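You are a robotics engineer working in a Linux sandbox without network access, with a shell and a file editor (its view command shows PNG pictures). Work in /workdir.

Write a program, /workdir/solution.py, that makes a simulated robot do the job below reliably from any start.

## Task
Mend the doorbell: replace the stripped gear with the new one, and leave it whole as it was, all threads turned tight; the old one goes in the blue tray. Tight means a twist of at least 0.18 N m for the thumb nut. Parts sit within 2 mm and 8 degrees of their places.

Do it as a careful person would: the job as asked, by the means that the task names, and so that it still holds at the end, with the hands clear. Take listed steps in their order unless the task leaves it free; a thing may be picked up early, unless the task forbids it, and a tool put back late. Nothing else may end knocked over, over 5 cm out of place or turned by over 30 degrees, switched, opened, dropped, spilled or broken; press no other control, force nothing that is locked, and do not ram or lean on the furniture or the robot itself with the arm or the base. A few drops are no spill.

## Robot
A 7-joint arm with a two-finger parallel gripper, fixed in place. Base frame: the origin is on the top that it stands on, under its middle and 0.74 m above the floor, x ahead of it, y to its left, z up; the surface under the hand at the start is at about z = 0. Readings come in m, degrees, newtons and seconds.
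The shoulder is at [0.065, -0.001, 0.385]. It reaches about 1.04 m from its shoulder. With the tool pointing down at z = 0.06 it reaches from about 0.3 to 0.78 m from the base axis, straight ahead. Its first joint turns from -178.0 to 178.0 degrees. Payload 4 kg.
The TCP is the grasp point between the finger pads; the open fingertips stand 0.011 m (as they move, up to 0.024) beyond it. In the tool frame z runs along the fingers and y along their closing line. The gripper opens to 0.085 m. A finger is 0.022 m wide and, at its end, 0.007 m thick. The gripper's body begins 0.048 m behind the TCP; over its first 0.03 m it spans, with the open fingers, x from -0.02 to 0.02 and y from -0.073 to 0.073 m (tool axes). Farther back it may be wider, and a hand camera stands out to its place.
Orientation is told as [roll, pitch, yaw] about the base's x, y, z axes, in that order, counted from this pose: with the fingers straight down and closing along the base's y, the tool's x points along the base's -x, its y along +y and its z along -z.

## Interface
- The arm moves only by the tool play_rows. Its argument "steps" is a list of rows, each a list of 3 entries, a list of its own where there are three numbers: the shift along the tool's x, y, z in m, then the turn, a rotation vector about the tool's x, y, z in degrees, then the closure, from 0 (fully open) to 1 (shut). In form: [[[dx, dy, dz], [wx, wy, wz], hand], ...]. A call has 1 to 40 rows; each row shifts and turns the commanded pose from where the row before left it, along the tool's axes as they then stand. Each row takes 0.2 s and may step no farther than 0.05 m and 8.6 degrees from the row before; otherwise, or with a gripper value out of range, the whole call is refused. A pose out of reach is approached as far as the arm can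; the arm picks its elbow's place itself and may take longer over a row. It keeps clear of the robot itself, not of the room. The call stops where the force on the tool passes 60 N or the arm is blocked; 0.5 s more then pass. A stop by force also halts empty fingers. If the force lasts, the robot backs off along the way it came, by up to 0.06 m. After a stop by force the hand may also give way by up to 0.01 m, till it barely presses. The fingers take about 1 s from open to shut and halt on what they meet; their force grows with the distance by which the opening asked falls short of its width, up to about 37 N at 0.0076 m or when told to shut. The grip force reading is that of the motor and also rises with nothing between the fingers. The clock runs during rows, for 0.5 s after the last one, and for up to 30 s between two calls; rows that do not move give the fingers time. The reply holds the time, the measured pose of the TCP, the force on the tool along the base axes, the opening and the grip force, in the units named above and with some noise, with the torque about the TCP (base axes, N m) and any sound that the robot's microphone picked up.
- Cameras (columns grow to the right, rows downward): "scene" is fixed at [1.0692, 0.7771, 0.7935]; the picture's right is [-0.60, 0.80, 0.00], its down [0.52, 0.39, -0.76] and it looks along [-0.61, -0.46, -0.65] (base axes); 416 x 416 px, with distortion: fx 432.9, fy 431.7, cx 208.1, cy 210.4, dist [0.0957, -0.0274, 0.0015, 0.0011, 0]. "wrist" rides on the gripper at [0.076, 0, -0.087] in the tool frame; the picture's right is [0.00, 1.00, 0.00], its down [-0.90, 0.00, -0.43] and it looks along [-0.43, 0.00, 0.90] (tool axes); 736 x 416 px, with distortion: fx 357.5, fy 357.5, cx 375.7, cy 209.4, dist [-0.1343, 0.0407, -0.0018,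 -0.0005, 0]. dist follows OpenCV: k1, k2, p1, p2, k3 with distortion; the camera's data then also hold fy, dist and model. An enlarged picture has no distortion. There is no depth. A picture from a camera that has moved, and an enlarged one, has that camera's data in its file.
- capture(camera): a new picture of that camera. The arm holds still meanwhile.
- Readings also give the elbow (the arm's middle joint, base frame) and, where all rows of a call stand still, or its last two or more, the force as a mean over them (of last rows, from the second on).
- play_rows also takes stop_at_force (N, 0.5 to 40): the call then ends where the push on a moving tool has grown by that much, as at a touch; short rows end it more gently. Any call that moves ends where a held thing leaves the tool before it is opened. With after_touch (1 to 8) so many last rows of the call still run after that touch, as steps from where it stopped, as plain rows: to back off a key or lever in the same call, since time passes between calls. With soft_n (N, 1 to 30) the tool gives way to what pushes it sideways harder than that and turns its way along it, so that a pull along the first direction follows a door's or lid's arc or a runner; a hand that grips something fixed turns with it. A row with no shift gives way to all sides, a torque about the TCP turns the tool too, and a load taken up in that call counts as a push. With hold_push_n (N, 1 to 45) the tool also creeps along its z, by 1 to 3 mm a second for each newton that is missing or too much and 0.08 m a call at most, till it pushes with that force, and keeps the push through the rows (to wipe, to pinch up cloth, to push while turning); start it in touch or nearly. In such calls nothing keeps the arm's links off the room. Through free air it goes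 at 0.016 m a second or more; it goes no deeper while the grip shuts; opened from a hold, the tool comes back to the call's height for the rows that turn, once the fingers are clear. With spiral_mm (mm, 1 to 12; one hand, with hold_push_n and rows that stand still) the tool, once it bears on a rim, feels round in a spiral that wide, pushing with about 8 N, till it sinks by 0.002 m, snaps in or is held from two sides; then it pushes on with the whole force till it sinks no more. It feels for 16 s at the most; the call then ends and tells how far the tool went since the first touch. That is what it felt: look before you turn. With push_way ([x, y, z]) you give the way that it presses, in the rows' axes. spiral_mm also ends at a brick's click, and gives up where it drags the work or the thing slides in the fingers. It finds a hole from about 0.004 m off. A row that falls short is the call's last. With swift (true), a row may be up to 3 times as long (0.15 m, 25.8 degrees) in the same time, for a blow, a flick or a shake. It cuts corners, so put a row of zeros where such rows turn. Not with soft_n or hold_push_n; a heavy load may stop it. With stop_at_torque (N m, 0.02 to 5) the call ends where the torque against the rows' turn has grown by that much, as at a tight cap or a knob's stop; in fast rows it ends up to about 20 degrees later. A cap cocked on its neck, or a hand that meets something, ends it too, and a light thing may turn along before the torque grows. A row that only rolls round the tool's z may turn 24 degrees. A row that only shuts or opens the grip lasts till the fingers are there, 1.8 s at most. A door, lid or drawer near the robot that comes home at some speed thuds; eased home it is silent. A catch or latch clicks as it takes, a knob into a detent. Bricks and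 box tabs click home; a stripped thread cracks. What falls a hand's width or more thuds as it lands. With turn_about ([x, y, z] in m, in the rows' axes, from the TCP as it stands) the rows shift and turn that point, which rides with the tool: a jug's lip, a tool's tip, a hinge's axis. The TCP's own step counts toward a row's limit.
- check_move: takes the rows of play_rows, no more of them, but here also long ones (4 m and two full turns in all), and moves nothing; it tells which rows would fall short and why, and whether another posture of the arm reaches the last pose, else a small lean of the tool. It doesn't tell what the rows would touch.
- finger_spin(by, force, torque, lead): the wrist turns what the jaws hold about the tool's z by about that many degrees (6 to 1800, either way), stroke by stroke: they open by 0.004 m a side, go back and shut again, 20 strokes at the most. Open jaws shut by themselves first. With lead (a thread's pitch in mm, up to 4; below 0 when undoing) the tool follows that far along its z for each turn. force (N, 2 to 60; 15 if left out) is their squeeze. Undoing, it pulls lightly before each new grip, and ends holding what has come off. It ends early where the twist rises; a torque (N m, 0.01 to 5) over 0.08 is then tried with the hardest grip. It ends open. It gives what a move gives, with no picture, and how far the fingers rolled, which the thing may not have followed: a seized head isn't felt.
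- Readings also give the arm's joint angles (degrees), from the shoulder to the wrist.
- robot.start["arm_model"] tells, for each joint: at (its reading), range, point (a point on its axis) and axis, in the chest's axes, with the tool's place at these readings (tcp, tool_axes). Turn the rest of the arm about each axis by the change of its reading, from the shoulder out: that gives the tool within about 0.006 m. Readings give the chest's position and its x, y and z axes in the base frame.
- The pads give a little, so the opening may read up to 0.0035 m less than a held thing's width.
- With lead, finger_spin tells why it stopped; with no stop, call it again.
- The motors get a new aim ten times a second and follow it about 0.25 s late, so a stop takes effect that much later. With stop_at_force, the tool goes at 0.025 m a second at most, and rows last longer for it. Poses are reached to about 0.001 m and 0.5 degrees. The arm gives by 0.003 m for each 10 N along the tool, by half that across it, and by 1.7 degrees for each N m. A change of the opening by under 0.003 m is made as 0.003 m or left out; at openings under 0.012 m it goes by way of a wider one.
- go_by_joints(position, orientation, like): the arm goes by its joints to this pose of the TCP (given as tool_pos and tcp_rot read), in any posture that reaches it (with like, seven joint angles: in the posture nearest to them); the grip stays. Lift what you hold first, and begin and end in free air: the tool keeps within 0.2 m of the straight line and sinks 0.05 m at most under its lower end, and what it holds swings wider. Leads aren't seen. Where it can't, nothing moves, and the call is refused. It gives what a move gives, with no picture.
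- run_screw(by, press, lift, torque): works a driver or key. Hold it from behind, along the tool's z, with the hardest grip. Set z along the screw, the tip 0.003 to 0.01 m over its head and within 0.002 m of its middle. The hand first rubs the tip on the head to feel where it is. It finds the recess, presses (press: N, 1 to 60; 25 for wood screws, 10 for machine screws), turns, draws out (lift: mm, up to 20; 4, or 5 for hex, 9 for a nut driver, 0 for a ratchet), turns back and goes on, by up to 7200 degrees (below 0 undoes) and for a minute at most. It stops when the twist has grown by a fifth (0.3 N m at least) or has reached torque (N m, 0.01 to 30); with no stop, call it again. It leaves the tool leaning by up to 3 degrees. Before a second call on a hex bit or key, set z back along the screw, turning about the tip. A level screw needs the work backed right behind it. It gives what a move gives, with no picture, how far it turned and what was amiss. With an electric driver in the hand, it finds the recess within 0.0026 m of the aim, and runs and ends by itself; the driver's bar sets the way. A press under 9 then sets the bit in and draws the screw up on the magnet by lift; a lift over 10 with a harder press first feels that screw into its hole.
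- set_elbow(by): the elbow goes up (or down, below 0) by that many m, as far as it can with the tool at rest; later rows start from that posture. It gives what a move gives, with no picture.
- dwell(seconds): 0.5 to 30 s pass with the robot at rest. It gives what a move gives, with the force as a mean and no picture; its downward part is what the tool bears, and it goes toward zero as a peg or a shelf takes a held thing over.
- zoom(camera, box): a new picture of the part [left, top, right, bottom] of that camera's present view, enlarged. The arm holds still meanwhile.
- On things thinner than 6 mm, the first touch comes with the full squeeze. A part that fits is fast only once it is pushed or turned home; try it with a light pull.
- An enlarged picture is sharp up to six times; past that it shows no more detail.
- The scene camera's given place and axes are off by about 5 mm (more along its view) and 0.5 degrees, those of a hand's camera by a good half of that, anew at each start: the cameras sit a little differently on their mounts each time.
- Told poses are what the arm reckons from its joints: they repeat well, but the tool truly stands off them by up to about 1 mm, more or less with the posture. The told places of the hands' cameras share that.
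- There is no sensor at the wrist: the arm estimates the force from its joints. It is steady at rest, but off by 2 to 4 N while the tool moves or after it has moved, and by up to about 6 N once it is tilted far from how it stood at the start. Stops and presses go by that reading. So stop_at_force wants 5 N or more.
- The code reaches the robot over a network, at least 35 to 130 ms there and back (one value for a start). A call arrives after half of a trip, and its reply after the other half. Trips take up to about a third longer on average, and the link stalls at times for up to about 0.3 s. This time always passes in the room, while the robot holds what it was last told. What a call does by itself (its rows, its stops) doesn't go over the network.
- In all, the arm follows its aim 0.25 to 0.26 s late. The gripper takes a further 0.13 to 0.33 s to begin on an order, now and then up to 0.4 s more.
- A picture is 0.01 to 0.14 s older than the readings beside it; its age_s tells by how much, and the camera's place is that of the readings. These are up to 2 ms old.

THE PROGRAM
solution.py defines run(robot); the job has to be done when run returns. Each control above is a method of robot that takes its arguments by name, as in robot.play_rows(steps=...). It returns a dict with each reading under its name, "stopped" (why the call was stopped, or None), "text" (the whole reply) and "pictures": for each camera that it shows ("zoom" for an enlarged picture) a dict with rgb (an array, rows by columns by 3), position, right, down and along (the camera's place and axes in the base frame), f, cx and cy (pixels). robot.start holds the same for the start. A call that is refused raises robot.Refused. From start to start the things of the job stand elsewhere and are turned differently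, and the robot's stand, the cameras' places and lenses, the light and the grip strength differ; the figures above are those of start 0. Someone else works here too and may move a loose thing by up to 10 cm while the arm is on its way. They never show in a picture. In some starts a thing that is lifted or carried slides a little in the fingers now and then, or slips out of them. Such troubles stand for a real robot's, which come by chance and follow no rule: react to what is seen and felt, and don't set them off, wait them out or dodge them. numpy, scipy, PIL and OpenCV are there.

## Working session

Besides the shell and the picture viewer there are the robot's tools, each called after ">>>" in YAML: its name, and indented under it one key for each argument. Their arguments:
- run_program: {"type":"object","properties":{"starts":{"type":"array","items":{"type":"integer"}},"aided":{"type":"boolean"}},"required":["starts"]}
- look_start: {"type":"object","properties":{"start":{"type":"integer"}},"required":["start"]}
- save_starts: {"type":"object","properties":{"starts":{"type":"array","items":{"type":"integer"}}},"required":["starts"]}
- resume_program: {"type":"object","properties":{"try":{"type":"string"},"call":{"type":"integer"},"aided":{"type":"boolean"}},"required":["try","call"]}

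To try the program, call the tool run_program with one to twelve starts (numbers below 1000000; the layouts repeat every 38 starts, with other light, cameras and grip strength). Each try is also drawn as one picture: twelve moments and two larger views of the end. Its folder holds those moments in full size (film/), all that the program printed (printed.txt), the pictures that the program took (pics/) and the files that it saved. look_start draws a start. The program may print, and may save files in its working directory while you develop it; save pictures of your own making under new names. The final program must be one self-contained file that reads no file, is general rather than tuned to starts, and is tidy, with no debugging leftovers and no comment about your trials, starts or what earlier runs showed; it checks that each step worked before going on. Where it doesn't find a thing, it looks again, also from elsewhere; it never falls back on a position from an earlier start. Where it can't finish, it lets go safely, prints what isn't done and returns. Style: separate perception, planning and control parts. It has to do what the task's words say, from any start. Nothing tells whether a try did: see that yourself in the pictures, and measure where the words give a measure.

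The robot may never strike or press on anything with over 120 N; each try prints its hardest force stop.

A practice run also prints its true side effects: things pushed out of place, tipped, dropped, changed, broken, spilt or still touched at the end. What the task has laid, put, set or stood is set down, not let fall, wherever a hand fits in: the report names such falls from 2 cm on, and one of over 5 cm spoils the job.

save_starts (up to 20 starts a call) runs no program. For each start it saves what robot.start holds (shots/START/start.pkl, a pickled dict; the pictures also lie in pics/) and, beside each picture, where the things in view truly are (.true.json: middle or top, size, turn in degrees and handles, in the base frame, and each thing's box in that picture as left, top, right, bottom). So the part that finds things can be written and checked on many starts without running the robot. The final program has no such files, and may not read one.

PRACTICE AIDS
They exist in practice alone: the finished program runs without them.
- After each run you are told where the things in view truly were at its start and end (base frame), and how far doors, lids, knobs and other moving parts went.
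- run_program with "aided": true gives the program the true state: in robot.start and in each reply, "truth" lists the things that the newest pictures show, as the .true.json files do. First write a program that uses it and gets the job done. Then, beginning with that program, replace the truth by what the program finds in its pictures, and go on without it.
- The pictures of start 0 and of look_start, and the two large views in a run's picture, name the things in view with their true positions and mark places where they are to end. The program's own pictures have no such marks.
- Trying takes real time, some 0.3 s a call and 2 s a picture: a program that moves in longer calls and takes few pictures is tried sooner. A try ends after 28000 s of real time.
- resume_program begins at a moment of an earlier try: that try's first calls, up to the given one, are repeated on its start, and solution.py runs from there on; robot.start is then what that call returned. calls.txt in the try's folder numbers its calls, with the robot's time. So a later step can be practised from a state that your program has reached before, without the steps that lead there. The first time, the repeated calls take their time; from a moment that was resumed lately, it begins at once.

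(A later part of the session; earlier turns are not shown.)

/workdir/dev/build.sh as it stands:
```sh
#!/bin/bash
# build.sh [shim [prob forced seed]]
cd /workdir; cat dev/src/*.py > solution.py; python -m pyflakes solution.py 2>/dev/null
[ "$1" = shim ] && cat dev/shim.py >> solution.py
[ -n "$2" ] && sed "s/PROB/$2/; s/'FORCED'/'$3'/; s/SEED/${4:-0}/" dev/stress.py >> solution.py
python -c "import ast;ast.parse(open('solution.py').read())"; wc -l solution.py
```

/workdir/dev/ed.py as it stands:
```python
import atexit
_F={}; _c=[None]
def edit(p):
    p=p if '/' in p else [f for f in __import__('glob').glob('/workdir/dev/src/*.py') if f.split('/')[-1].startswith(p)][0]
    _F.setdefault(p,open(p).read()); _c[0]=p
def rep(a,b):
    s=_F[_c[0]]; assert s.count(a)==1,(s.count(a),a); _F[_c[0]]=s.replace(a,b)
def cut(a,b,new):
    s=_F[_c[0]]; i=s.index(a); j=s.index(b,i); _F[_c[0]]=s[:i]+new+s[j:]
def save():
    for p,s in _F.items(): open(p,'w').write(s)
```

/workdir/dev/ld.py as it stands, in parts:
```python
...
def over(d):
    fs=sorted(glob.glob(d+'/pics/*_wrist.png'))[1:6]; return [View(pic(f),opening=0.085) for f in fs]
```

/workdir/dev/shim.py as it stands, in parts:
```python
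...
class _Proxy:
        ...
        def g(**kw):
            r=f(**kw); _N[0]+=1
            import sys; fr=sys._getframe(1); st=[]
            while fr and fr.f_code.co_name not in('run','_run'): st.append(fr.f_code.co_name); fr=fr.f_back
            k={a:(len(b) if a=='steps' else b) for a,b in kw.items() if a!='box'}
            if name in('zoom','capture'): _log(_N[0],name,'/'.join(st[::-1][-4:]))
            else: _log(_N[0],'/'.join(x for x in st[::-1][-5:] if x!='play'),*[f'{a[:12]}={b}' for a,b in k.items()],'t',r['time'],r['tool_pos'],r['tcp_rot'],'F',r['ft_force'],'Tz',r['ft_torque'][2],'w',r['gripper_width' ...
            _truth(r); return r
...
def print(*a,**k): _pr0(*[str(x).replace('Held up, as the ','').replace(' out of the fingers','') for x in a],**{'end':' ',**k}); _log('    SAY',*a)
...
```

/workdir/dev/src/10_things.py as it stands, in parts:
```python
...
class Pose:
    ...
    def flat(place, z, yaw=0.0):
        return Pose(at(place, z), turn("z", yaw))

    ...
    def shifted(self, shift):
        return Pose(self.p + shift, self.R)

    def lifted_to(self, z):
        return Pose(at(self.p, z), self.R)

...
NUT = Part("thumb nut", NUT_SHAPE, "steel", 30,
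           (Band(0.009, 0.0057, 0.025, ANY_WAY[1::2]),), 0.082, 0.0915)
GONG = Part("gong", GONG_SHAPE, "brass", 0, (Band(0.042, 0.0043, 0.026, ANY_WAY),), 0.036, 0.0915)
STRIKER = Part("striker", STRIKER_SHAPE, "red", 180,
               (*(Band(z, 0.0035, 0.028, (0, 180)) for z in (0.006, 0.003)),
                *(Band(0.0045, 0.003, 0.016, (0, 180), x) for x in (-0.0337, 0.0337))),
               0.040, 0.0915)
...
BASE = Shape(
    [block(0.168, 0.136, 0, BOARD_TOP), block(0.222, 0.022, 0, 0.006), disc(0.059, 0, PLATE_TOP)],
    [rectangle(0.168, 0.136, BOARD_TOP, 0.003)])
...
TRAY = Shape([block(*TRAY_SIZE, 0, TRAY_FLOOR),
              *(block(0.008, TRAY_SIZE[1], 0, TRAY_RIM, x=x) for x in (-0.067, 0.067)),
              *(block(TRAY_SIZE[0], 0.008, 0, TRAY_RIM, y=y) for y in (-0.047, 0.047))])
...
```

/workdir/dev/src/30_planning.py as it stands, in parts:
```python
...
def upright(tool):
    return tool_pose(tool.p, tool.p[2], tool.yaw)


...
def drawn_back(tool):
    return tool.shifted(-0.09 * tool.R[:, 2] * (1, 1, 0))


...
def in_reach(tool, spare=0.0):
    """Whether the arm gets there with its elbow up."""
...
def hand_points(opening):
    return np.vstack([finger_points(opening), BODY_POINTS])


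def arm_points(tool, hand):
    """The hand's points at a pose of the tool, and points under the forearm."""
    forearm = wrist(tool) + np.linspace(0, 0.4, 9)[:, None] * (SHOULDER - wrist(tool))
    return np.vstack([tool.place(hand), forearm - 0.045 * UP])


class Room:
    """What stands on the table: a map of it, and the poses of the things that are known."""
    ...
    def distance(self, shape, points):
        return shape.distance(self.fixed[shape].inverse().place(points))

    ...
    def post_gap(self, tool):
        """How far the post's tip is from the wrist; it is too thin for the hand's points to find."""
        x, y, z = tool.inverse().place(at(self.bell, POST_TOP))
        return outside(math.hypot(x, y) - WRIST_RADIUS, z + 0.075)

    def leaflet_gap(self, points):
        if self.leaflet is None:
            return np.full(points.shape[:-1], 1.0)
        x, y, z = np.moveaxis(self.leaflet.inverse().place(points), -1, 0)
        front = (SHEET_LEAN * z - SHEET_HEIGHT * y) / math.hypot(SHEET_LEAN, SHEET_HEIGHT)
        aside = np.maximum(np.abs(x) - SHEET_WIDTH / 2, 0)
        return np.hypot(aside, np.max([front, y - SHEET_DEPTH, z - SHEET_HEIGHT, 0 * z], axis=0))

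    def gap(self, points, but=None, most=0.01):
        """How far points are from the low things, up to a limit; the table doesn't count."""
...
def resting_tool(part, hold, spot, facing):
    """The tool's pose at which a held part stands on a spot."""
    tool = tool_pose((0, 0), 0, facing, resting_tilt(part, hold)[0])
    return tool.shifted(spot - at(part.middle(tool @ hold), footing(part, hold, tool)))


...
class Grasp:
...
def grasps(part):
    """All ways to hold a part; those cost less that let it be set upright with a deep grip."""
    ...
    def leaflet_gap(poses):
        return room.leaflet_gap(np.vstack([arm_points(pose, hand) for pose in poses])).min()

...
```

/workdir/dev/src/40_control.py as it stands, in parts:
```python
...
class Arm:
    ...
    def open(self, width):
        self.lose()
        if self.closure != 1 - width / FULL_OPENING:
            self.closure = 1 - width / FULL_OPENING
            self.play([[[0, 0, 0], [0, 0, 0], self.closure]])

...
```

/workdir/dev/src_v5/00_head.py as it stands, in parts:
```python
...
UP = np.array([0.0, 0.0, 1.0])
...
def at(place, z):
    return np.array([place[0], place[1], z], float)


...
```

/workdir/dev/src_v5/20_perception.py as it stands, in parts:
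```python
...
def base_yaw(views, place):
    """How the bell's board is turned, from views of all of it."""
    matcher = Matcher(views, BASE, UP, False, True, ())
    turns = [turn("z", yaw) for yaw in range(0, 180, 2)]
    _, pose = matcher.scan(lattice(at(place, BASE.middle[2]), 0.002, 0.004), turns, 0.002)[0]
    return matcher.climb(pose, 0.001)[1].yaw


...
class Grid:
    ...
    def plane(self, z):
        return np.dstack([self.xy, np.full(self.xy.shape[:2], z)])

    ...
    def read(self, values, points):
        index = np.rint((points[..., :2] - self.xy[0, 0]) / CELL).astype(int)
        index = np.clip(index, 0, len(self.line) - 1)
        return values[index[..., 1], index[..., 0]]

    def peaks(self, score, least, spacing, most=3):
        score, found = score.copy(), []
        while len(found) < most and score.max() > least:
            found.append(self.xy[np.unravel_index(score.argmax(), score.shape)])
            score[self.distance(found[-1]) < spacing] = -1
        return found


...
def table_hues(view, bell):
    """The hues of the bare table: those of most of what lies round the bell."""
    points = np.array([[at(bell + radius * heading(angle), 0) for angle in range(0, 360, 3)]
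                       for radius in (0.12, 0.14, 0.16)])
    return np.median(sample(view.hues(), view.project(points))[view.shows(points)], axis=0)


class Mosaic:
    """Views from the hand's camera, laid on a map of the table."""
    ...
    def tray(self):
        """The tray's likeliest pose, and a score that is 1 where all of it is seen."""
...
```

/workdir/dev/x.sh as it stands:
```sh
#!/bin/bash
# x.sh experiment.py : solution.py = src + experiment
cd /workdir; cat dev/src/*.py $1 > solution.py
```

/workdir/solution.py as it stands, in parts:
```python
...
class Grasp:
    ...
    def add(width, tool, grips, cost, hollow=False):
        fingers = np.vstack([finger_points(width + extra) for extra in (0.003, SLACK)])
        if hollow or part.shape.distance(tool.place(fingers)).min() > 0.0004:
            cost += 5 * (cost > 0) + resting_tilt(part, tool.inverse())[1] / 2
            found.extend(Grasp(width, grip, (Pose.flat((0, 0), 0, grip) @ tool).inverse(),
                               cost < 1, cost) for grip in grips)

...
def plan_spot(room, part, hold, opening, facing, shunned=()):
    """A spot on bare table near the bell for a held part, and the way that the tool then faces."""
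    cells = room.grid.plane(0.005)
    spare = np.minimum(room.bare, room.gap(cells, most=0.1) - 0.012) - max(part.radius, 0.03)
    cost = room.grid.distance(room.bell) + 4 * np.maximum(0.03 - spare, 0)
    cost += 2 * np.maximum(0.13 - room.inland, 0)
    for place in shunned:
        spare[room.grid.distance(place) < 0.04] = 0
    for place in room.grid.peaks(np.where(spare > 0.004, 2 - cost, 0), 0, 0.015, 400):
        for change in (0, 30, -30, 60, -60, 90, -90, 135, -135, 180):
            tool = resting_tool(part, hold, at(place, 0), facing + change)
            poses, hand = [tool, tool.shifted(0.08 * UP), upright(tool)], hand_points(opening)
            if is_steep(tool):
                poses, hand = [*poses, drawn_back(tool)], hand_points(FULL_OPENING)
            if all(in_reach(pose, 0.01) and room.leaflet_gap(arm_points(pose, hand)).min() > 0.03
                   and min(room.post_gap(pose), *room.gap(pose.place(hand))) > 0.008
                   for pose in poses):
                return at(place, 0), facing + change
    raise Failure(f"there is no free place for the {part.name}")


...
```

```bash
cd /workdir; grep -v "capture\|zoom\|stances/\|settle" runs/043_start174/log.txt | sed -n 9,200p | cut -c1-170 | head -70; sed 's/CASE/2/' dev/x9.py > /tmp/x.py; dev/x.sh /tmp/x.py; cat dev/shim.py >> solution.py
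```

```text
    FIT nut [0.5243 0.1881 0.0042] yaw -15.0 lean 0.0 score 0.238 d [-4.7 -0.9  4.2] cpu 0.4 ERR [-4.7 -0.9  4.6] yaw -0.0 truetilt 0
    FIT nut [0.5297 0.1929 0.0046] yaw -14.6 lean 0.0 score 0.204 d [0.7 3.9 4.6] cpu 0.3 ERR [0.7 3.9 5. ] yaw 0.4 truetilt 0
    FIT nut [0.5304 0.1858 0.0044] yaw -14.8 lean 0.0 score 0.185 d [ 1.4 -3.2  4.4] cpu 0.3 ERR [ 1.4 -3.2  4.8] yaw 0.2 truetilt 0
    SAY [0.0029 0.0006 0.0051] 0.00021905074145568432
    LOC gong [ 0.6755 -0.1753  0.0467] yaw -2.7 lean 179.5 score 0.199 from [ 0.683 -0.184  0.023] cpu 11.4 ERR [-0.7  0.8  0.7] yaw 0.3 truetilt 180
    GRASP gong lean 180 w 0.005 grip 90 plain False tilt 50 rest [72. 58.] wt 102 cpu 0.2
44 pick_up/find/travel/move steps=12 t 797.8 [0.7287, -0.1352, 0.0816] [-0.8, -50.0, -92.1] F [-2.9, 1.2, -3.4] Tz 0.44 w 0.0852 j3 22 j7 67  
45 <genexpr>/pick_up/find/open steps=1 t 799.6 [0.7286, -0.1357, 0.0816] [-0.8, -50.0, -92.1] F [-3.0, 1.3, -3.4] Tz 0.44 w 0.0188 j3 22 j7 67  
    FIT gong [ 0.6756 -0.176   0.0461] yaw -2.7 lean 179.5 score 0.140 d [ 0.2 -0.7  0. ] cpu 0.1 ERR [-0.5  0.1  0.1] yaw 0.3 truetilt 180
49 <genexpr>/pick_up/pick/feel steps=11 stop_at_forc=8 t 804.2 [0.7266, -0.1704, 0.0537] [-0.7, -49.5, -92.2] F [-2.4, 1.0, -2.8] Tz 0.46 w 0.0188 j3 22 j7 67  
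50 <genexpr>/pick_up/pick/shut steps=1 t 805.6 [0.7265, -0.1701, 0.0546] [-1.2, -49.5, -91.8] F [-3.7, 0.7, -0.8] Tz 0.46 w 0.0036 j3 22 j7 67  
        TRUE brass gong (0.677, -0.176, 0.023) -108.0 179 0.0
    FIT gong [ 0.6766 -0.1764  0.0461] yaw -2.7 lean 179.5 score 0.073 d [ 1.  -0.4  0. ] cpu 0.1 ERR [-0.5 -0.3  0.1] yaw 0.3 truetilt 179
52 <genexpr>/pick_up/pick/feel steps=13 stop_at_forc=12 t 809.0 [0.7276, -0.1706, 0.1049] [-0.4, -49.4, -92.4] F [-3.0, 0.8, -4.7] Tz 0.25 w 0.0032 j3 22 j7 68  
        TRUE brass gong (0.679, -0.176, 0.071) -108.0 177 0.045
    SAY FAIL there is no free place for the gong
53 withdraw/feel steps=27 stop_at_forc=6 t 816.4 [0.727, -0.1697, 0.0563] [-1.2, -49.6, -91.8] F [-2.8, 0.4, -3.9] Tz 0.31 w 0.0032 j3 21 j7 67 STOP stopped in row 15: th
        TRUE brass gong (0.678, -0.175, 0.023) -108.0 178 -0.002
54 withdraw/feel steps=15 stop_at_forc=6 t 817.7 [0.727, -0.1693, 0.0557] [-1.7, -49.8, -91.4] F [-2.2, -0.1, -3.7] Tz 0.37 w 0.0032 j3 21 j7 67 STOP stopped in row 3: th
        TRUE brass gong (0.678, -0.175, 0.023) -108.0 179 -0.001
55 withdraw/let_go/open steps=1 t 819.1 [0.7272, -0.1693, 0.0545] [-1.0, -49.8, -92.0] F [-1.8, -0.2, -2.9] Tz 0.32 w 0.03 j3 21 j7 67  
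        TRUE brass gong (0.678, -0.175, 0.023) -108.0 180 0.0
56 withdraw/feel steps=8 stop_at_forc=20 t 821.3 [0.7272, -0.1702, 0.0851] [-0.9, -49.8, -92.0] F [-3.9, 0.5, -3.4] Tz 0.58 w 0.03 j3 21 j7 68  
57 withdraw/move steps=3 t 823.3 [0.7271, -0.1704, 0.2185] [-0.7, -49.8, -92.0] F [-2.4, 0.3, -3.8] Tz 0.26 w 0.03 j3 21 j7 75  
```

>>> resume_program:
  try: "038_start166"
  call: 107
  aided: true

```text
start 166: the program ran to its end; ended at 376 s after 85 calls; force stops 0; side effects: none; picture: runs/044_start166/film.png
truly, at the start (base frame, m): new gear middle [0.729, -0.136, 0.004], turned -159.0 degrees; brass gong middle [0.53, -0.021, 0.059], turned 135.0 degrees; thumb nut middle [0.53, -0.021, 0.094], turned 135.0 degrees; scrap top [0.354, 0.127, 0.004], turned 131.0 degrees; leaflet middle [0.384, -0.169, 0.133], turned 137.0 degrees
truly, at the end (base frame, m): new gear middle [0.736, -0.139, 0.004], turned -156.0 degrees; steel pinion middle [0.53, -0.021, 0.039], turned 135.0 degrees; red striker middle [0.53, -0.021, 0.045], turned -135.0 degrees; brass gong middle [0.703, -0.249, 0.023], turned 105.0 degrees; thumb nut middle [0.674, -0.082, 0.012], turned -137.0 degrees; stripped gear middle [0.55, -0.041, 0.031], turned 135.0 degrees; scrap top [0.354, 0.127, 0.004], turned 131.0 degrees; leaflet middle [0.384, -0.169, 0.133], turned 137.0 degrees; orbital sander cord middle [0.946, -0.454, 0.009]
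[-0.0008  0.0022 -0.0006] 0.00015714629144629455 fetched
```

```bash
cd /workdir; grep -v "capture\|zoom\|stances/\|settle" runs/044_start166/log.txt | sed -n 9,200p | cut -c1-170 | head -70
```

```text
    FIT nut [ 0.6736 -0.0822 -0.0015] yaw 12.6 lean 0.0 score 0.241 d [-0.4 -0.2 -1.5] cpu 0.3 ERR [-0.4 -0.2 -1.1] yaw -0.4 truetilt 0
    FIT nut [ 0.6768 -0.0822 -0.0015] yaw 12.8 lean 0.0 score 0.227 d [ 2.8 -0.2 -1.5] cpu 0.2 ERR [ 2.8 -0.2 -1.1] yaw -0.2 truetilt 0
    FIT nut [ 0.6754 -0.0793 -0.0013] yaw -17.0 lean 0.0 score 0.288 d [ 1.4  2.7 -1.3] cpu 0.2 ERR [ 1.4  2.7 -0.9] yaw -0.0 truetilt 0
    SAY [-0.0008  0.0022 -0.0006] 0.00015714629144629455
    LOC gong [ 0.764  -0.1066  0.0462] yaw -6.2 lean 179.6 score 0.189 from [ 0.776 -0.106  0.023] cpu 11.1 ERR [ 0.9 -0.7  0.3] yaw -0.2 truetilt 180
    GRASP gong lean 180 w 0.005 grip 75 plain False tilt 50 rest [72. 58.] wt 108 cpu 0.2
34 pick_up/find/travel/move steps=11 t 282.7 [0.7075, -0.073, 0.0823] [-0.4, -50.2, -80.7] F [-0.6, -0.3, -0.8] Tz 0.35 w 0.0851 j3 -2 j7 51  
35 <genexpr>/pick_up/find/open steps=1 t 284.7 [0.7074, -0.0728, 0.0824] [-0.5, -50.2, -81.1] F [-0.3, 0.0, -0.8] Tz 0.22 w 0.0196 j3 -3 j7 51  
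    FIT gong [ 0.7631 -0.1057  0.0461] yaw -6.2 lean 179.6 score 0.125 d [-0.9  0.9  0. ] cpu 0.1 ERR [-0.   0.2  0.1] yaw -0.2 truetilt 180
38 <genexpr>/pick_up/pick/feel steps=11 stop_at_forc=8 t 288.3 [0.7112, -0.104, 0.0545] [-0.5, -50.2, -81.1] F [-0.2, -0.1, 0.2] Tz 0.16 w 0.0196 j3 -1 j7 50  
39 <genexpr>/pick_up/pick/shut steps=1 t 289.6 [0.7112, -0.1045, 0.0546] [-0.5, -50.3, -81.1] F [0.6, -0.8, 1.0] Tz 0.08 w 0.0044 j3 -1 j7 50  
        TRUE brass gong (0.762, -0.106, 0.023) 109.0 180 0.0
    FIT gong [ 0.7587 -0.1022  0.0461] yaw -6.2 lean 179.6 score 0.046 d [-4.5  3.5  0. ] cpu 0.1 ERR [-3.5  3.7  0.1] yaw -0.2 truetilt 180
41 <genexpr>/pick_up/pick/feel steps=13 stop_at_forc=12 t 292.9 [0.7112, -0.1042, 0.1056] [-0.8, -50.2, -80.9] F [-0.6, -1.0, -3.0] Tz -0.06 w 0.0044 j3 -3 j7 53  
        TRUE brass gong (0.759, -0.105, 0.069) 110.0 174 0.039
42 park/set_down/travel/move steps=40 t 302.5 [0.7286, -0.1855, 0.0984] [-0.4, 72.2, 98.8] F [0.0, -0.4, -3.5] Tz -0.01 w 0.0041 j3 47 j7 -120  
        TRUE brass gong (0.684, -0.224, 0.109) 79.0 57 0.044
    FIT gong [ 0.6826 -0.2065  0.0962] yaw -162.4 lean 56.6 score 0.148 d [ 2.5 -1.1  1. ] cpu 0.3 ERR [ 1.7 -1.5 -0.2] yaw -0.4 truetilt 57
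    FIT gong [ 0.6817 -0.2084  0.0953] yaw -162.7 lean 57.8 score 0.082 d [-0.9 -2.1 -1.2] cpu 0.0 ERR [ 0.8 -3.6 -1.4] yaw 0.3 truetilt 57
44 pick_up/park/set_down/move steps=1 t 303.7 [0.7275, -0.1831, 0.0981] [-0.5, 72.1, 98.8] F [-0.2, -0.5, -3.3] Tz -0.02 w 0.0041 j3 46 j7 -120  
        TRUE brass gong (0.683, -0.222, 0.109) 79.0 57 0.044
45 pick_up/park/set_down/feel steps=15 stop_at_forc=6 t 307.7 [0.7277, -0.1809, 0.0408] [1.5, 72.4, 100.7] F [0.2, 0.6, 0.3] Tz 0.02 w 0.0041 j3 46 j7 -122 STOP stopped i
        TRUE brass gong (0.684, -0.218, 0.055) 77.0 53 -0.011
46 set_down/release/let_go/open steps=1 t 309.4 [0.7269, -0.1823, 0.0406] [-0.7, 72.1, 98.5] F [-1.1, -0.1, -1.6] Tz 0.06 w 0.0851 j3 46 j7 -122  
        TRUE brass gong (0.669, -0.206, 0.053) 94.0 42 0.0
47 set_down/release/let_go/move steps=2 t 311.1 [0.7128, -0.0987, 0.0408] [-0.6, 72.0, 98.6] F [0.3, -0.5, -1.2] Tz -0.02 w 0.0851 j3 44 j7 -123  
        TRUE brass gong (0.66, -0.169, 0.045) 105.0 30 -0.007
48 set_down/release/rise/move steps=3 t 312.3 [0.6969, 0.0008, 0.0735] [-0.4, 72.0, 98.7] F [-0.2, -1.3, -1.7] Tz 0.03 w 0.0851 j3 42 j7 -121  
        TRUE brass gong (0.659, -0.161, 0.023) 105.0 0 0.0
    FIT gong [ 0.6865 -0.2418 -0.0096] yaw -162.6 lean 0.0 score 0.013 d [  2.5 -18.8  -9.6] cpu 0.1 ERR [ 27.5 -80.8  -9.6] yaw 0.4 truetilt 0
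    LOC gong [ 0.6597 -0.1608 -0.    ] yaw -0.6 lean 0.4 score 0.140 from [ 0.663 -0.165  0.023] cpu 11.0 ERR [ 0.8  0.1 -0.1] yaw 0.4 truetilt 0
    GRASP gong lean 0 w 0.026 grip 0 plain True tilt 0 rest [0. 0.] wt 14 cpu 0.0
66 pick_up/find/travel/move steps=18 t 351.2 [0.6606, -0.1603, 0.0912] [-0.3, -0.1, 179.5] F [0.1, -0.4, -0.9] Tz 0.13 w 0.0851 j3 -10 j7 8  
67 <genexpr>/pick_up/find/open steps=1 t 352.8 [0.66, -0.1597, 0.0907] [0.2, -0.2, 179.5] F [1.1, -0.5, -0.7] Tz 0.07 w 0.0403 j3 -10 j7 8  
    FIT gong [ 0.66   -0.1613  0.    ] yaw -0.6 lean 0.0 score 0.113 d [ 0.2 -0.4  0. ] cpu 0.1 ERR [ 1.  -0.3  0. ] yaw 0.4 truetilt 0
72 <genexpr>/pick_up/pick/feel steps=8 stop_at_forc=8 t 357.3 [0.6596, -0.1614, 0.0614] [-0.1, 0.0, 179.5] F [0.1, 0.7, -1.3] Tz 0.27 w 0.0403 j3 -10 j7 8  
73 <genexpr>/pick_up/pick/shut steps=1 t 358.7 [0.6597, -0.1614, 0.0614] [-0.1, 0.0, 179.5] F [0.5, 0.5, -1.1] Tz 0.24 w 0.0255 j3 -10 j7 8  
    FIT gong [ 0.6602 -0.1616  0.    ] yaw -0.6 lean 0.0 score 0.138 d [ 0.2 -0.3  0. ] cpu 0.1 ERR [ 1.2 -0.6  0. ] yaw 0.4 truetilt 0
75 <genexpr>/pick_up/pick/feel steps=13 stop_at_forc=12 t 362.0 [0.6601, -0.1608, 0.1132] [-0.1, 0.0, 179.5] F [1.4, 0.3, -2.3] Tz 0.05 w 0.0255 j3 -10 j7 8  
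        TRUE brass gong (0.66, -0.161, 0.075) 105.0 0 0.052
    SAY fetched
76 park/set_down/travel/move steps=7 t 364.4 [0.7039, -0.2492, 0.1129] [-0.1, 0.0, 179.5] F [1.0, 1.5, -2.2] Tz 0.17 w 0.0255 j3 -10 j7 17  
        TRUE brass gong (0.703, -0.249, 0.075) 105.0 0 0.052
    FIT gong [ 0.7038 -0.2495  0.0513] yaw -0.6 lean 0.1 score 0.169 d [-0.6 -0.  -0.2] cpu 0.2 ERR [ 0.9 -0.5 -0.7] yaw 0.4 truetilt 0
    FIT gong [ 0.704  -0.2495  0.0515] yaw -0.6 lean 0.0 score 0.167 d [0.1 0.  0. ] cpu 0.0 ERR [ 1.  -0.5 -0.5] yaw 0.4 truetilt 0
78 park/set_down/move steps=1 t 365.5 [0.7039, -0.249, 0.1132] [-0.1, 0.0, 179.5] F [1.0, 1.7, -2.1] Tz 0.17 w 0.0255 j3 -10 j7 17  
79 park/set_down/feel steps=16 stop_at_forc=6 t 369.3 [0.7042, -0.2487, 0.061] [-0.1, 0.0, 179.5] F [0.2, 1.2, -2.8] Tz 0.14 w 0.0255 j3 -10 j7 17 STOP stopped in row 16:
        TRUE brass gong (0.703, -0.249, 0.023) 105.0 0 0.0
80 set_down/release/let_go/open steps=1 t 370.7 [0.7042, -0.2488, 0.0611] [-0.1, 0.0, 179.5] F [0.5, 1.2, -0.6] Tz 0.13 w 0.04 j3 -10 j7 17  
81 set_down/release/rise/move steps=1 t 371.6 [0.7042, -0.2487, 0.0915] [-0.1, 0.0, 179.5] F [1.5, 1.9, 0.2] Tz 0.0 w 0.04 j3 -10 j7 17  
    FIT gong [ 7.045e-01 -2.489e-01  3.000e-04] yaw -0.6 lean 0.0 score 0.164 d [0.2 0.1 0.3] cpu 0.1 ERR [1.5 0.1 0.3] yaw 0.4 truetilt 0
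83 withdraw/let_go/open steps=1 t 372.9 [0.7042, -0.2489, 0.0907] [-0.1, 0.0, 179.5] F [0.9, 1.6, -0.3] Tz 0.07 w 0.054 j3 -10 j7 17  
84 withdraw/feel steps=8 stop_at_forc=20 t 375.0 [0.7036, -0.2488, 0.121] [-0.1, 0.0, 179.5] F [1.1, 0.7, -1.3] Tz -0.15 w 0.054 j3 -10 j7 17  
85 withdraw/move steps=3 t 376.2 [0.7034, -0.2489, 0.2195] [-0.1, 0.0, 179.5] F [1.0, 0.4, -1.6] Tz 0.25 w 0.054 j3 -10 j7 18  
```

```bash
cd /workdir; cat dev/ld.py; ls runs/043_start174/pics | head -16; cat runs/043_start174/pics/$(ls runs/043_start174/pics | grep json | sed -n 3p) | head -c 600
```

```text
import glob,pickle,time,sys,json,os
for f in ('00_head','10_things','20_perception','30_planning')[:int(os.environ.get('N',4))]: exec(open(f'/workdir/dev/src/{f}.py').read())
def pic(path):
    j=json.load(open(path[:-4]+'.json')); j['rgb']=np.ascontiguousarray(cv2.imread(path)[:,:,::-1]); return j
def over(d):
    fs=sorted(glob.glob(d+'/pics/*_wrist.png'))[1:6]; return [View(pic(f),opening=0.085) for f in fs]
439_wrist.json
439_wrist.png
441_wrist.json
441_wrist.png
443_wrist.json
443_wrist.png
445_wrist.json
445_wrist.png
447_wrist.json
447_wrist.png
449_wrist.json
449_wrist.png
452_zoom.json
452_zoom.png
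454_zoom.json
454_zoom.png
{"position": [0.5908, -0.0594, 0.4168], "right": [-0.9426, -0.3338, 0.001], "down": [-0.3006, 0.85, 0.4325], "along": [-0.1452, 0.4074, -0.9017], "f": 357.5, "cx": 375.7, "cy": 209.4, "fy": 357.5, "dist": [-0.1343, 0.0407, -0.0018, -0.0005, 0], "model": "radial", "age_s": 0.05}
```

```bash
cd /workdir; cat > dev/t_steep.py <<'EOF'
exec(open('/workdir/dev/ld.py').read())
import collections
def room_of(d,bell):
    views=over(d); bell=np.array(bell)
    wood=np.median([table_hues(v,bell) for v in views],axis=0)
    ov=Mosaic(views,wood,bell,0.45); room=Room(Pose.flat(bell,0,base_yaw(views,bell)),ov)
    room.fixed[TRAY]=ov.tray()[0]; del room.parts[GONG]; del room.parts[NUT]
    room.parts[STRIKER]=room.fixed[BASE].lifted_to(0.04)@Pose.flat((0,0),0,90)
    return room
if __name__=='__main__':
    room=room_of('runs/043_start174',(0.566,0.014)); room.parts[NUT]=Pose.flat((0.529,0.189),0)
    hold=[g for g in grasps(GONG) if g.width==0.005][0].hold
    cells=room.grid.plane(0.005)
    spare=np.minimum(room.bare,room.gap(cells,most=0.1)-0.012)-GONG.radius
    cost=room.grid.distance(room.bell)+4*np.maximum(0.03-spare,0)+2*np.maximum(0.13-room.inland,0)
    pl=room.grid.peaks(np.where(spare>0.004,2-cost,0),0,0.015,4000); print(len(pl))
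    why=collections.Counter(); hand=hand_points(0.085); ok=[]
    for i,place in enumerate(pl):
        for f in range(0,360,15):
            tool=resting_tool(GONG,hold,at(place,0),f)
            poses=[tool,tool.shifted(0.08*UP),upright(tool),drawn_back(tool)]
            r=None
            for k,p in enumerate(poses):
                if not in_reach(p,0.01): r=('reach',k)
                elif room.leaflet_gap(arm_points(p,hand)).min()<=0.03: r=('leaf',k)
                elif min(room.post_gap(p),*room.gap(p.place(hand)))<=0.008: r=('gap',k)
                if r: break
            why[r]+=1
            if not r: ok.append((i,np.round(place,2),f))
    print(why); print(ok[:20])
    im=np.dstack([spare>0.004,room.uncluttered>0,room.bare>0]).astype(np.uint8)*255; cv2.imwrite('dev/a.png',cv2.resize(im[::-1],None,fx=2,fy=2))
EOF
python dev/t_steep.py
```

```text
173
Counter({('reach', 0): 2841, ('leaf', 0): 763, ('gap', 0): 361, ('reach', 2): 137, ('gap', 3): 32, ('gap', 2): 8, None: 4, ('leaf', 3): 4, ('reach', 3): 2})
[(15, array([ 0.8, -0.1]), 300), (18, array([ 0.81, -0.11]), 300), (50, array([ 0.8 , -0.08]), 300), (92, array([ 0.8 , -0.06]), 300)]
```

```bash
cd /workdir; cat > /tmp/e.py <<'EOF'
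exec(open('/workdir/dev/ed.py').read())
edit('30')
rep("for change in (0, 30, -30, 60, -60, 90, -90, 135, -135, 180):","for change in sorted(range(-180, 180, 15), key=abs):")
save()
EOF
python /tmp/e.py; sed 's/CASE/1/' dev/x9.py > /tmp/x.py; dev/x.sh /tmp/x.py; cat dev/shim.py >> solution.py
```

```text
(no output)
```

>>> resume_program:
  try: "039_start174"
  call: 392
  aided: true

```text
start 174: the program ran to its end; ended at 916 s after 110 calls; force stops 0; side effects: none; picture: runs/045_start174/film.png
truly, at the start (base frame, m): new gear middle [0.761, -0.103, 0.004], turned -87.0 degrees; brass gong middle [0.566, 0.014, 0.059], turned 135.0 degrees; thumb nut middle [0.566, 0.014, 0.094], turned 135.0 degrees; scrap top [0.389, 0.163, 0.004], turned 131.0 degrees; blue tray middle [0.389, 0.163, 0.013], turned 131.0 degrees
truly, at the end (base frame, m): new gear middle [0.586, -0.006, 0.031], turned 131.0 degrees; steel pinion middle [0.566, 0.014, 0.039], turned 135.0 degrees; red striker middle [0.566, 0.015, 0.045], turned -135.0 degrees; brass gong middle [0.747, -0.064, 0.023], turned -99.0 degrees; thumb nut middle [0.529, 0.189, 0.012], turned -135.0 degrees; stripped gear middle [0.389, 0.163, 0.008], turned -152.0 degrees; scrap top [0.389, 0.163, 0.004], turned 131.0 degrees; leaflet middle [0.487, -0.197, 0.133], turned 137.0 degrees
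[0.0029 0.0006 0.0051] 2.350009724777502e-05 fetched
```

```bash
cd /workdir; grep -v "capture\|zoom\|stances/\|settle" runs/045_start174/log.txt | sed -n 22,200p | cut -c1-170 | head -50
```

```text
51 <genexpr>/pick_up/pick/feel steps=13 stop_at_forc=12 t 808.2 [0.726, -0.161, 0.1065] [0.3, -49.2, -84.7] F [-3.3, 0.7, -4.3] Tz 0.3 w 0.0056 j3 25 j7 69  
        TRUE brass gong (0.678, -0.175, 0.073) -109.0 177 0.047
52 park/set_down/travel/move steps=39 t 817.5 [0.7151, -0.0834, 0.0997] [0.3, 72.1, 110.6] F [-3.3, -0.4, -6.4] Tz 0.64 w 0.006 j3 72 j7 -101  
        TRUE brass gong (0.773, -0.097, 0.108) -28.0 61 0.036
        TRUE brass gong (0.773, -0.097, 0.107) -28.0 61 0.035
    FIT gong [ 0.7655 -0.0797  0.0947] yaw 60.8 lean 60.5 score 0.149 d [-0.9 -2.3 -1.8] cpu 0.3 ERR [-0.5 -1.5 -1. ] yaw -0.2 truetilt 61
    FIT gong [ 0.7629 -0.077   0.0967] yaw 62.7 lean 58.2 score 0.080 d [-2.7  3.1  2.8] cpu 0.0 ERR [-3.3  1.7  1.8] yaw -0.3 truetilt 61
54 pick_up/park/set_down/move steps=1 t 818.7 [0.7181, -0.0846, 0.0993] [0.4, 72.0, 110.6] F [-3.9, -0.3, -6.3] Tz 0.77 w 0.006 j3 72 j7 -101  
        TRUE brass gong (0.775, -0.098, 0.108) -28.0 61 0.035
55 pick_up/park/set_down/feel steps=16 stop_at_forc=6 t 822.5 [0.7182, -0.0852, 0.0484] [-0.7, 72.3, 109.6] F [-5.2, 0.4, -4.1] Tz 0.71 w 0.006 j3 71 j7 -106 STOP stopped
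        TRUE brass gong (0.776, -0.099, 0.057) -28.0 61 -0.015
56 set_down/release/let_go/open steps=1 t 824.3 [0.7188, -0.0853, 0.0484] [0.8, 71.9, 110.9] F [-5.2, -0.6, -5.1] Tz 0.67 w 0.0848 j3 71 j7 -105  
        TRUE brass gong (0.789, -0.073, 0.055) -63.0 48 -0.002
57 set_down/release/let_go/move steps=2 t 826.0 [0.6889, -0.0054, 0.0477] [0.4, 71.9, 110.6] F [-3.1, 0.3, -4.7] Tz 0.42 w 0.0852 j3 70 j7 -107  
        TRUE brass gong (0.792, -0.023, 0.023) -99.0 0 0.0
58 set_down/release/rise/move steps=5 t 827.8 [0.6176, 0.1889, 0.1155] [0.3, 71.9, 110.5] F [-3.3, -0.2, -4.4] Tz 0.55 w 0.0852 j3 68 j7 -109  
    FIT gong [ 0.7727 -0.1099 -0.0045] yaw 63.1 lean 0.0 score 0.009 d [ -0.1 -12.7  -4.5] cpu 0.1 ERR [-19.3 -86.9  -4.5] yaw 0.1 truetilt 0
    LOC gong [ 0.7913 -0.0234 -0.0024] yaw -3.5 lean 1.4 score 0.152 from [ 0.787 -0.028  0.023] cpu 11.8 ERR [-0.1 -0.5 -2.5] yaw -0.5 truetilt 0
    GRASP gong lean 0 w 0.026 grip 0 plain False tilt 10 rest [10.  0.] wt -2 cpu 0.0
76 pick_up/find/travel/move steps=18 t 868.9 [0.7836, -0.0232, 0.0903] [-0.1, 9.7, 176.5] F [-2.0, 0.8, -2.2] Tz -0.19 w 0.0852 j3 29 j7 13  
77 <genexpr>/pick_up/find/open steps=1 t 870.3 [0.7834, -0.0231, 0.0902] [-0.1, 9.8, 176.5] F [-2.1, 0.7, -2.4] Tz -0.17 w 0.0396 j3 29 j7 13  
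    FIT gong [ 0.7913 -0.0236  0.    ] yaw -3.5 lean 0.0 score 0.138 d [-0.5 -0.1  0. ] cpu 0.1 ERR [-0.7 -0.6  0. ] yaw -0.5 truetilt 0
80 <genexpr>/pick_up/pick/feel steps=8 stop_at_forc=8 t 873.5 [0.7877, -0.023, 0.0611] [-0.1, 10.3, 176.5] F [-1.8, 2.7, -1.7] Tz -0.12 w 0.0396 j3 28 j7 13  
81 <genexpr>/pick_up/pick/shut steps=1 t 874.9 [0.7877, -0.0229, 0.0612] [-0.1, 10.3, 176.5] F [-1.8, 2.9, -1.9] Tz -0.14 w 0.0256 j3 28 j7 13  
    FIT gong [ 0.7914 -0.0233  0.    ] yaw -3.5 lean 0.0 score 0.151 d [0.1 0.3 0. ] cpu 0.1 ERR [-0.6 -0.3  0. ] yaw -0.5 truetilt 0
83 <genexpr>/pick_up/pick/feel steps=13 stop_at_forc=12 t 878.3 [0.7877, -0.0236, 0.112] [-0.1, 10.2, 176.5] F [0.3, 2.0, -4.1] Tz -0.03 w 0.0256 j3 28 j7 12  
        TRUE brass gong (0.792, -0.024, 0.074) -99.0 0 0.051
84 park/set_down/travel/move steps=10 t 882.1 [0.7422, -0.0634, 0.1121] [0.1, 10.4, 176.6] F [-1.0, 1.2, -4.9] Tz -0.12 w 0.0256 j3 28 j7 21  
        TRUE brass gong (0.747, -0.064, 0.074) -99.0 0 0.05
    FIT gong [ 0.7462 -0.0641  0.05  ] yaw -3.4 lean 0.8 score 0.157 d [ 0.1 -0.  -0.9] cpu 0.2 ERR [-1.2  0.  -1. ] yaw -0.4 truetilt 0
    FIT gong [ 0.746  -0.064   0.0509] yaw -3.4 lean 0.2 score 0.145 d [0.1 0.  0. ] cpu 0.0 ERR [-1.1  0.  -0.1] yaw -0.4 truetilt 0
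86 pick_up/park/set_down/move steps=1 t 883.2 [0.7423, -0.0644, 0.1121] [0.1, 10.4, 176.5] F [-1.0, 1.7, -4.9] Tz -0.19 w 0.0256 j3 28 j7 21  
        TRUE brass gong (0.746, -0.065, 0.074) -99.0 0 0.051
87 pick_up/park/set_down/feel steps=15 stop_at_forc=6 t 887.0 [0.7434, -0.0635, 0.0612] [0.1, 10.4, 176.6] F [-0.8, 0.8, -3.8] Tz -0.06 w 0.0256 j3 26 j7 22 STOP stopped 
        TRUE brass gong (0.748, -0.064, 0.023) -99.0 0 0.0
88 set_down/release/let_go/open steps=1 t 888.2 [0.743, -0.0636, 0.0613] [0.1, 10.4, 176.6] F [-0.8, 1.2, -2.6] Tz -0.1 w 0.0392 j3 26 j7 22  
        TRUE brass gong (0.747, -0.064, 0.023) -99.0 0 0.0
89 set_down/release/rise/move steps=1 t 889.0 [0.7366, -0.0642, 0.0897] [0.1, 10.3, 176.6] F [-1.2, 1.5, -2.1] Tz -0.05 w 0.0392 j3 26 j7 22  
    FIT gong [ 0.7467 -0.0641  0.    ] yaw -3.4 lean 0.0 score 0.125 d [-0.4 -0.   0. ] cpu 0.1 ERR [-0.3 -0.1  0. ] yaw -0.4 truetilt 0
    GRASP gong lean 0 w 0.026 grip 0 plain True tilt 0 rest [0. 0.] wt 2 cpu 0.0
91 pick_up/find/travel/move steps=3 t 890.4 [0.7471, -0.0646, 0.0912] [0.2, 0.0, 176.5] F [-0.3, 0.7, -0.9] Tz -0.09 w 0.0392 j3 29 j7 13  
92 <genexpr>/pick_up/find/open steps=1 t 891.3 [0.7472, -0.0642, 0.0915] [0.1, 0.1, 176.5] F [-0.4, 0.9, -0.8] Tz -0.08 w 0.0392 j3 29 j7 13  
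    FIT gong [ 0.7466 -0.0642  0.    ] yaw -3.4 lean 0.0 score 0.115 d [-0.2 -0.1  0. ] cpu 0.1 ERR [-0.4 -0.2  0. ] yaw -0.4 truetilt 0
97 <genexpr>/pick_up/pick/feel steps=8 stop_at_forc=8 t 896.0 [0.7471, -0.0639, 0.0614] [0.1, 0.1, 176.5] F [-0.5, 0.5, 0.2] Tz -0.05 w 0.0392 j3 28 j7 13  
98 <genexpr>/pick_up/pick/shut steps=1 t 897.4 [0.747, -0.0635, 0.0612] [-0.2, 0.1, 176.6] F [-0.7, 0.2, 0.4] Tz -0.05 w 0.0256 j3 28 j7 14  
    FIT gong [ 0.7464 -0.0639  0.    ] yaw -3.4 lean 0.0 score 0.135 d [-0.2  0.3  0. ] cpu 0.1 ERR [-0.6  0.1  0. ] yaw -0.4 truetilt 0
100 <genexpr>/pick_up/pick/feel steps=13 stop_at_forc=12 t 900.9 [0.7464, -0.0637, 0.1122] [-0.2, 0.1, 176.5] F [-0.2, 0.7, -4.1] Tz -0.13 w 0.0256 j3 28 j7 13  
        TRUE brass gong (0.747, -0.064, 0.074) -99.0 0 0.051
    SAY fetched
101 park/set_down/travel/move steps=4 t 902.8 [0.7463, -0.0637, 0.112] [-0.2, 0.1, 176.5] F [-0.2, 0.7, -4.0] Tz -0.14 w 0.0256 j3 28 j7 13  
```

```bash
cd /workdir; rm -rf dev/src_v6; cp -r dev/src dev/src_v6; dev/build.sh; awk 'length>100{print FILENAME":"NR": "length}' solution.py; python - <<'EOF'
import ast,re,collections
src=open('/workdir/solution.py').read(); t=ast.parse(src)
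names=collections.Counter(re.findall(r'[A-Za-z_]\w*',src))
defs=set()
for n in ast.walk(t):
    if isinstance(n,(ast.FunctionDef,ast.ClassDef)): defs.add(n.name)
    if isinstance(n,ast.Name) and isinstance(n.ctx,ast.Store): defs.add(n.id)
    if isinstance(n,ast.Attribute) and isinstance(n.ctx,ast.Store): defs.add(n.attr)
    if isinstance(n,ast.arg): defs.add(n.arg)
    if isinstance(n,(ast.Import,ast.ImportFrom)):
        for a in n.names: defs.add(a.asname or a.name)
print('once:',[d for d in defs if names[d]<2])
for n in ast.walk(t):
    if isinstance(n,ast.FunctionDef):
        used={x.id for x in ast.walk(n) if isinstance(x,ast.Name) and isinstance(x.ctx,ast.Load)}
        st={x.id for x in ast.walk(n) if isinstance(x,ast.Name) and isinstance(x.ctx,ast.Store)}|{a.arg for a in n.args.args}
        u=st-used-{'_','self'}
        if u: print(n.name,u)
        if n.end_lineno-n.lineno>28: print('long',n.name,n.end_lineno-n.lineno)
EOF
grep -n "open(\|truth\|pickle\|import" solution.py | grep -v "arm.open\|def open"; grep -n "#" solution.py | grep -v "# ---" | cut -c1-150
```

```text
1833 solution.py
solution.py:189: 101
solution.py:421: 102
solution.py:568: 101
solution.py:732: 101
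solution.py:919: 101
solution.py:1325: 101
solution.py:1627: 102
solution.py:1676: 101
solution.py:1766: 102
once: ['run', '__matmul__']
long plan_grasp 29
6:import contextlib
7:import copy
8:import functools
9:import itertools
10:import math
11:from dataclasses import dataclass, replace
13:import cv2
14:import numpy as np
15:from scipy.optimize import least_squares
16:from scipy.spatial.transform import Rotation
67:# What is known of the things. A thing's origin is the middle of its foot.
230:    z: float            # over the part's foot
231:    depth: float        # the fingertips reach this far past it
233:    grips: tuple        # turns from the part's x to the tool's x
234:    x: float = 0.0      # from the part's axis
242:    symmetry: float     # the shape repeats after this turn
243:    bands: tuple        # it is put on the bell by the first; the others serve to shift it
244:    seat_z: float       # of its foot, in the whole bell
245:    clear_z: float      # of its foot, just free of what it is put on
300:BY_FLATS = tuple(grip for grip in TOOTH_GAPS if abs(wrap(grip, 90)) < 12)   # of a gear's hole
322:GEAR_DISTANCE = 0.029           # from the post to the spindle
323:PITCH = 0.001                   # of the nut's thread
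324:THREAD_TURN = 6 * 360 + 9       # from tight to free
332:SHEET_WIDTH, SHEET_HEIGHT = 0.42, 0.265     # the leaflet, which leans back on a stand
337:# Perception
340:CELL = 0.003        # of a map of the table
341:SURE = 0.075        # the least score at which a fitted outline is taken for the part
342:FAIRLY_SURE = 0.06  # in each of several views
360:        self.opening = opening      # of the fingers, where they are in the picture
568:    if part.symmetry == 90:     # the teeth repeat sooner than the whole, and the ends are much alike
643:COLOURS = {     # by hues taken relative to those of the table
739:# Planning
744:LEAST_STRETCH, FULL_STRETCH = 0.25, 0.708       # from the shoulder to the wrist's middle
746:TIP = 0.0235            # the fingertips stand this far beyond the TCP
748:SLACK = 0.014           # the fingers pass a part this much wider than they grip it
749:PAD_CORNERS = ((0.004, 0.005), (0.006, 0.0015), (0.008, 0.0025))    # off the middle, behind the tip
751:GONG_TILT = 72          # what it takes to set down a gong so that it falls on its rim
752:CLUTTER_TOP = 0.03      # taken for the height of whatever the map shows that isn't table
753:LOOSE_TOP = 0.051       # over any part that lies on the table
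754:HIGH = 0.33             # the hand passes over the leaflet at this height
851:BODY_POINTS = np.array(     # on the gripper's palm and sides, the camera and the wrist
876:        self.parts = {}     # those that aren't held
883:        self.inland = self.distances(table + known > 0.5, 9)    # from edges and big things
998:    if abs(hold.R[1, 2]) > 0.7:     # held by its ends
1018:    grip: float     # the turn about the part's axis
1019:    hold: Pose      # of the part in the tool's frame
1020:    plain: bool     # by the part's first band, with the fingers along its axis
1048:    if part is GONG:    # where it lies on its back, it is pinched by its wall
1137:# Control
1153:        self.held = None        # the part in the fingers
1154:        self.hold = None        # its pose in the tool's frame
1156:        self.parted = None      # the pose in which a part last left them
1311:# The job
1314:TIGHT = 0.25        # N m, with a margin over what is asked
1315:STROKE = 250        # of the wrist, in turning the nut
1317:NUT_GRIP_Z = NUT_BAND.z - NUT_BAND.depth + TIP      # of the TCP over the nut's foot
1334:        self.wood = None        # the hues of the table
1335:        self.seats = {}         # for each part's shape, its pose on the bell
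1336:        self.grips = {}         # and the grip at which it was taken from there
1338:    # Getting about
1389:    # Learning where things are
1522:    # Handling
1525:        if is_steep(self.arm.aim):  # the gong leans on a finger, and tips over as that is drawn out
1538:        if self.room.skims(tool):   # only a corner takes the part, so it has to go all the way down
1637:    # The nut
1692:    # The steps, each for one part
1791:        if (step, part) == (self.put_on, GONG):     # it may have knocked the striker askew
```

```bash
cd /workdir; for n in 189 421 568 732 919 1325 1627 1676 1766; do sed -n "$((n-1)),$((n+1))p" solution.py; echo --; done; cat dev/ed.py
```

```text
                               for a, b, normal in solid.sides()
                               for t in np.arange(0.0005, math.dist(a, b), 0.001) / math.dist(a, b)])
        self.hull = np.vstack([solid.hull() for solid in self.solids])
--
        blur = 0.6 * max(step, 0.00025) * self.focal[0] / depths.mean()
        field = cv2.remap(self.edges(blur), spots.reshape(len(places), -1, 2), None, cv2.INTER_LINEAR)
        normals = np.float32(np.c_[np.cos(angle), np.sin(angle)])
--
    _, pose = matcher.weighed(map(polish, matcher.distinct(seeds, step, 10)))[0]
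    if part.symmetry == 90:     # the teeth repeat sooner than the whole, and the ends are much alike
        flips = (0, 180) if part is PINION else (180 * (pose.lean > 90),)
--
            ends = (np.abs(np.abs(x) - half) < 0.03) & (y > 0.002) & (y < 0.014)
            return (sheet, behind), (table, before), (table, ends & ~behind), (-table, ends & behind)

--
    def post_gap(self, tool):
        """How far the post's tip is from the wrist; it is too thin for the hand's points to find."""
        x, y, z = tool.inverse().place(at(self.bell, POST_TOP))
--
    """Whether a part that was looked for lies on its seat, as far as one view can tell."""
    return seen is not None and apart(seen.p, seat.p) < 0.0025 and abs(seen.p[2] - seat.p[2]) < 0.003

--
            self.check_hold()
            tool = Pose.flat(seat.p[:2] + (x, y), seat.p[2], seat.yaw + yaw) @ self.arm.hold.inverse()
            above = tool.shifted((part.clear_z + 0.006 - seat.p[2]) * UP)
--
        pressed = self.arm.carried.p[2] - 0.001
        self.arm.move(*(Pose.flat(bell, pressed - PITCH * a / 360, yaw - a) @ self.arm.hold.inverse()
                        for a in np.linspace(0, STROKE, 33)))
--
        if not (tight and seated):
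            raise Failure(f"the {part.name} " + ("stands too high" if tight else "didn't come tight"))

--
import atexit
_F={}; _c=[None]
def edit(p):
    p=p if '/' in p else [f for f in __import__('glob').glob('/workdir/dev/src/*.py') if f.split('/')[-1].startswith(p)][0]
    _F.setdefault(p,open(p).read()); _c[0]=p
def rep(a,b):
    s=_F[_c[0]]; assert s.count(a)==1,(s.count(a),a); _F[_c[0]]=s.replace(a,b)
def cut(a,b,new):
    s=_F[_c[0]]; i=s.index(a); j=s.index(b,i); _F[_c[0]]=s[:i]+new+s[j:]
def save():
    for p,s in _F.items(): open(p,'w').write(s)
```

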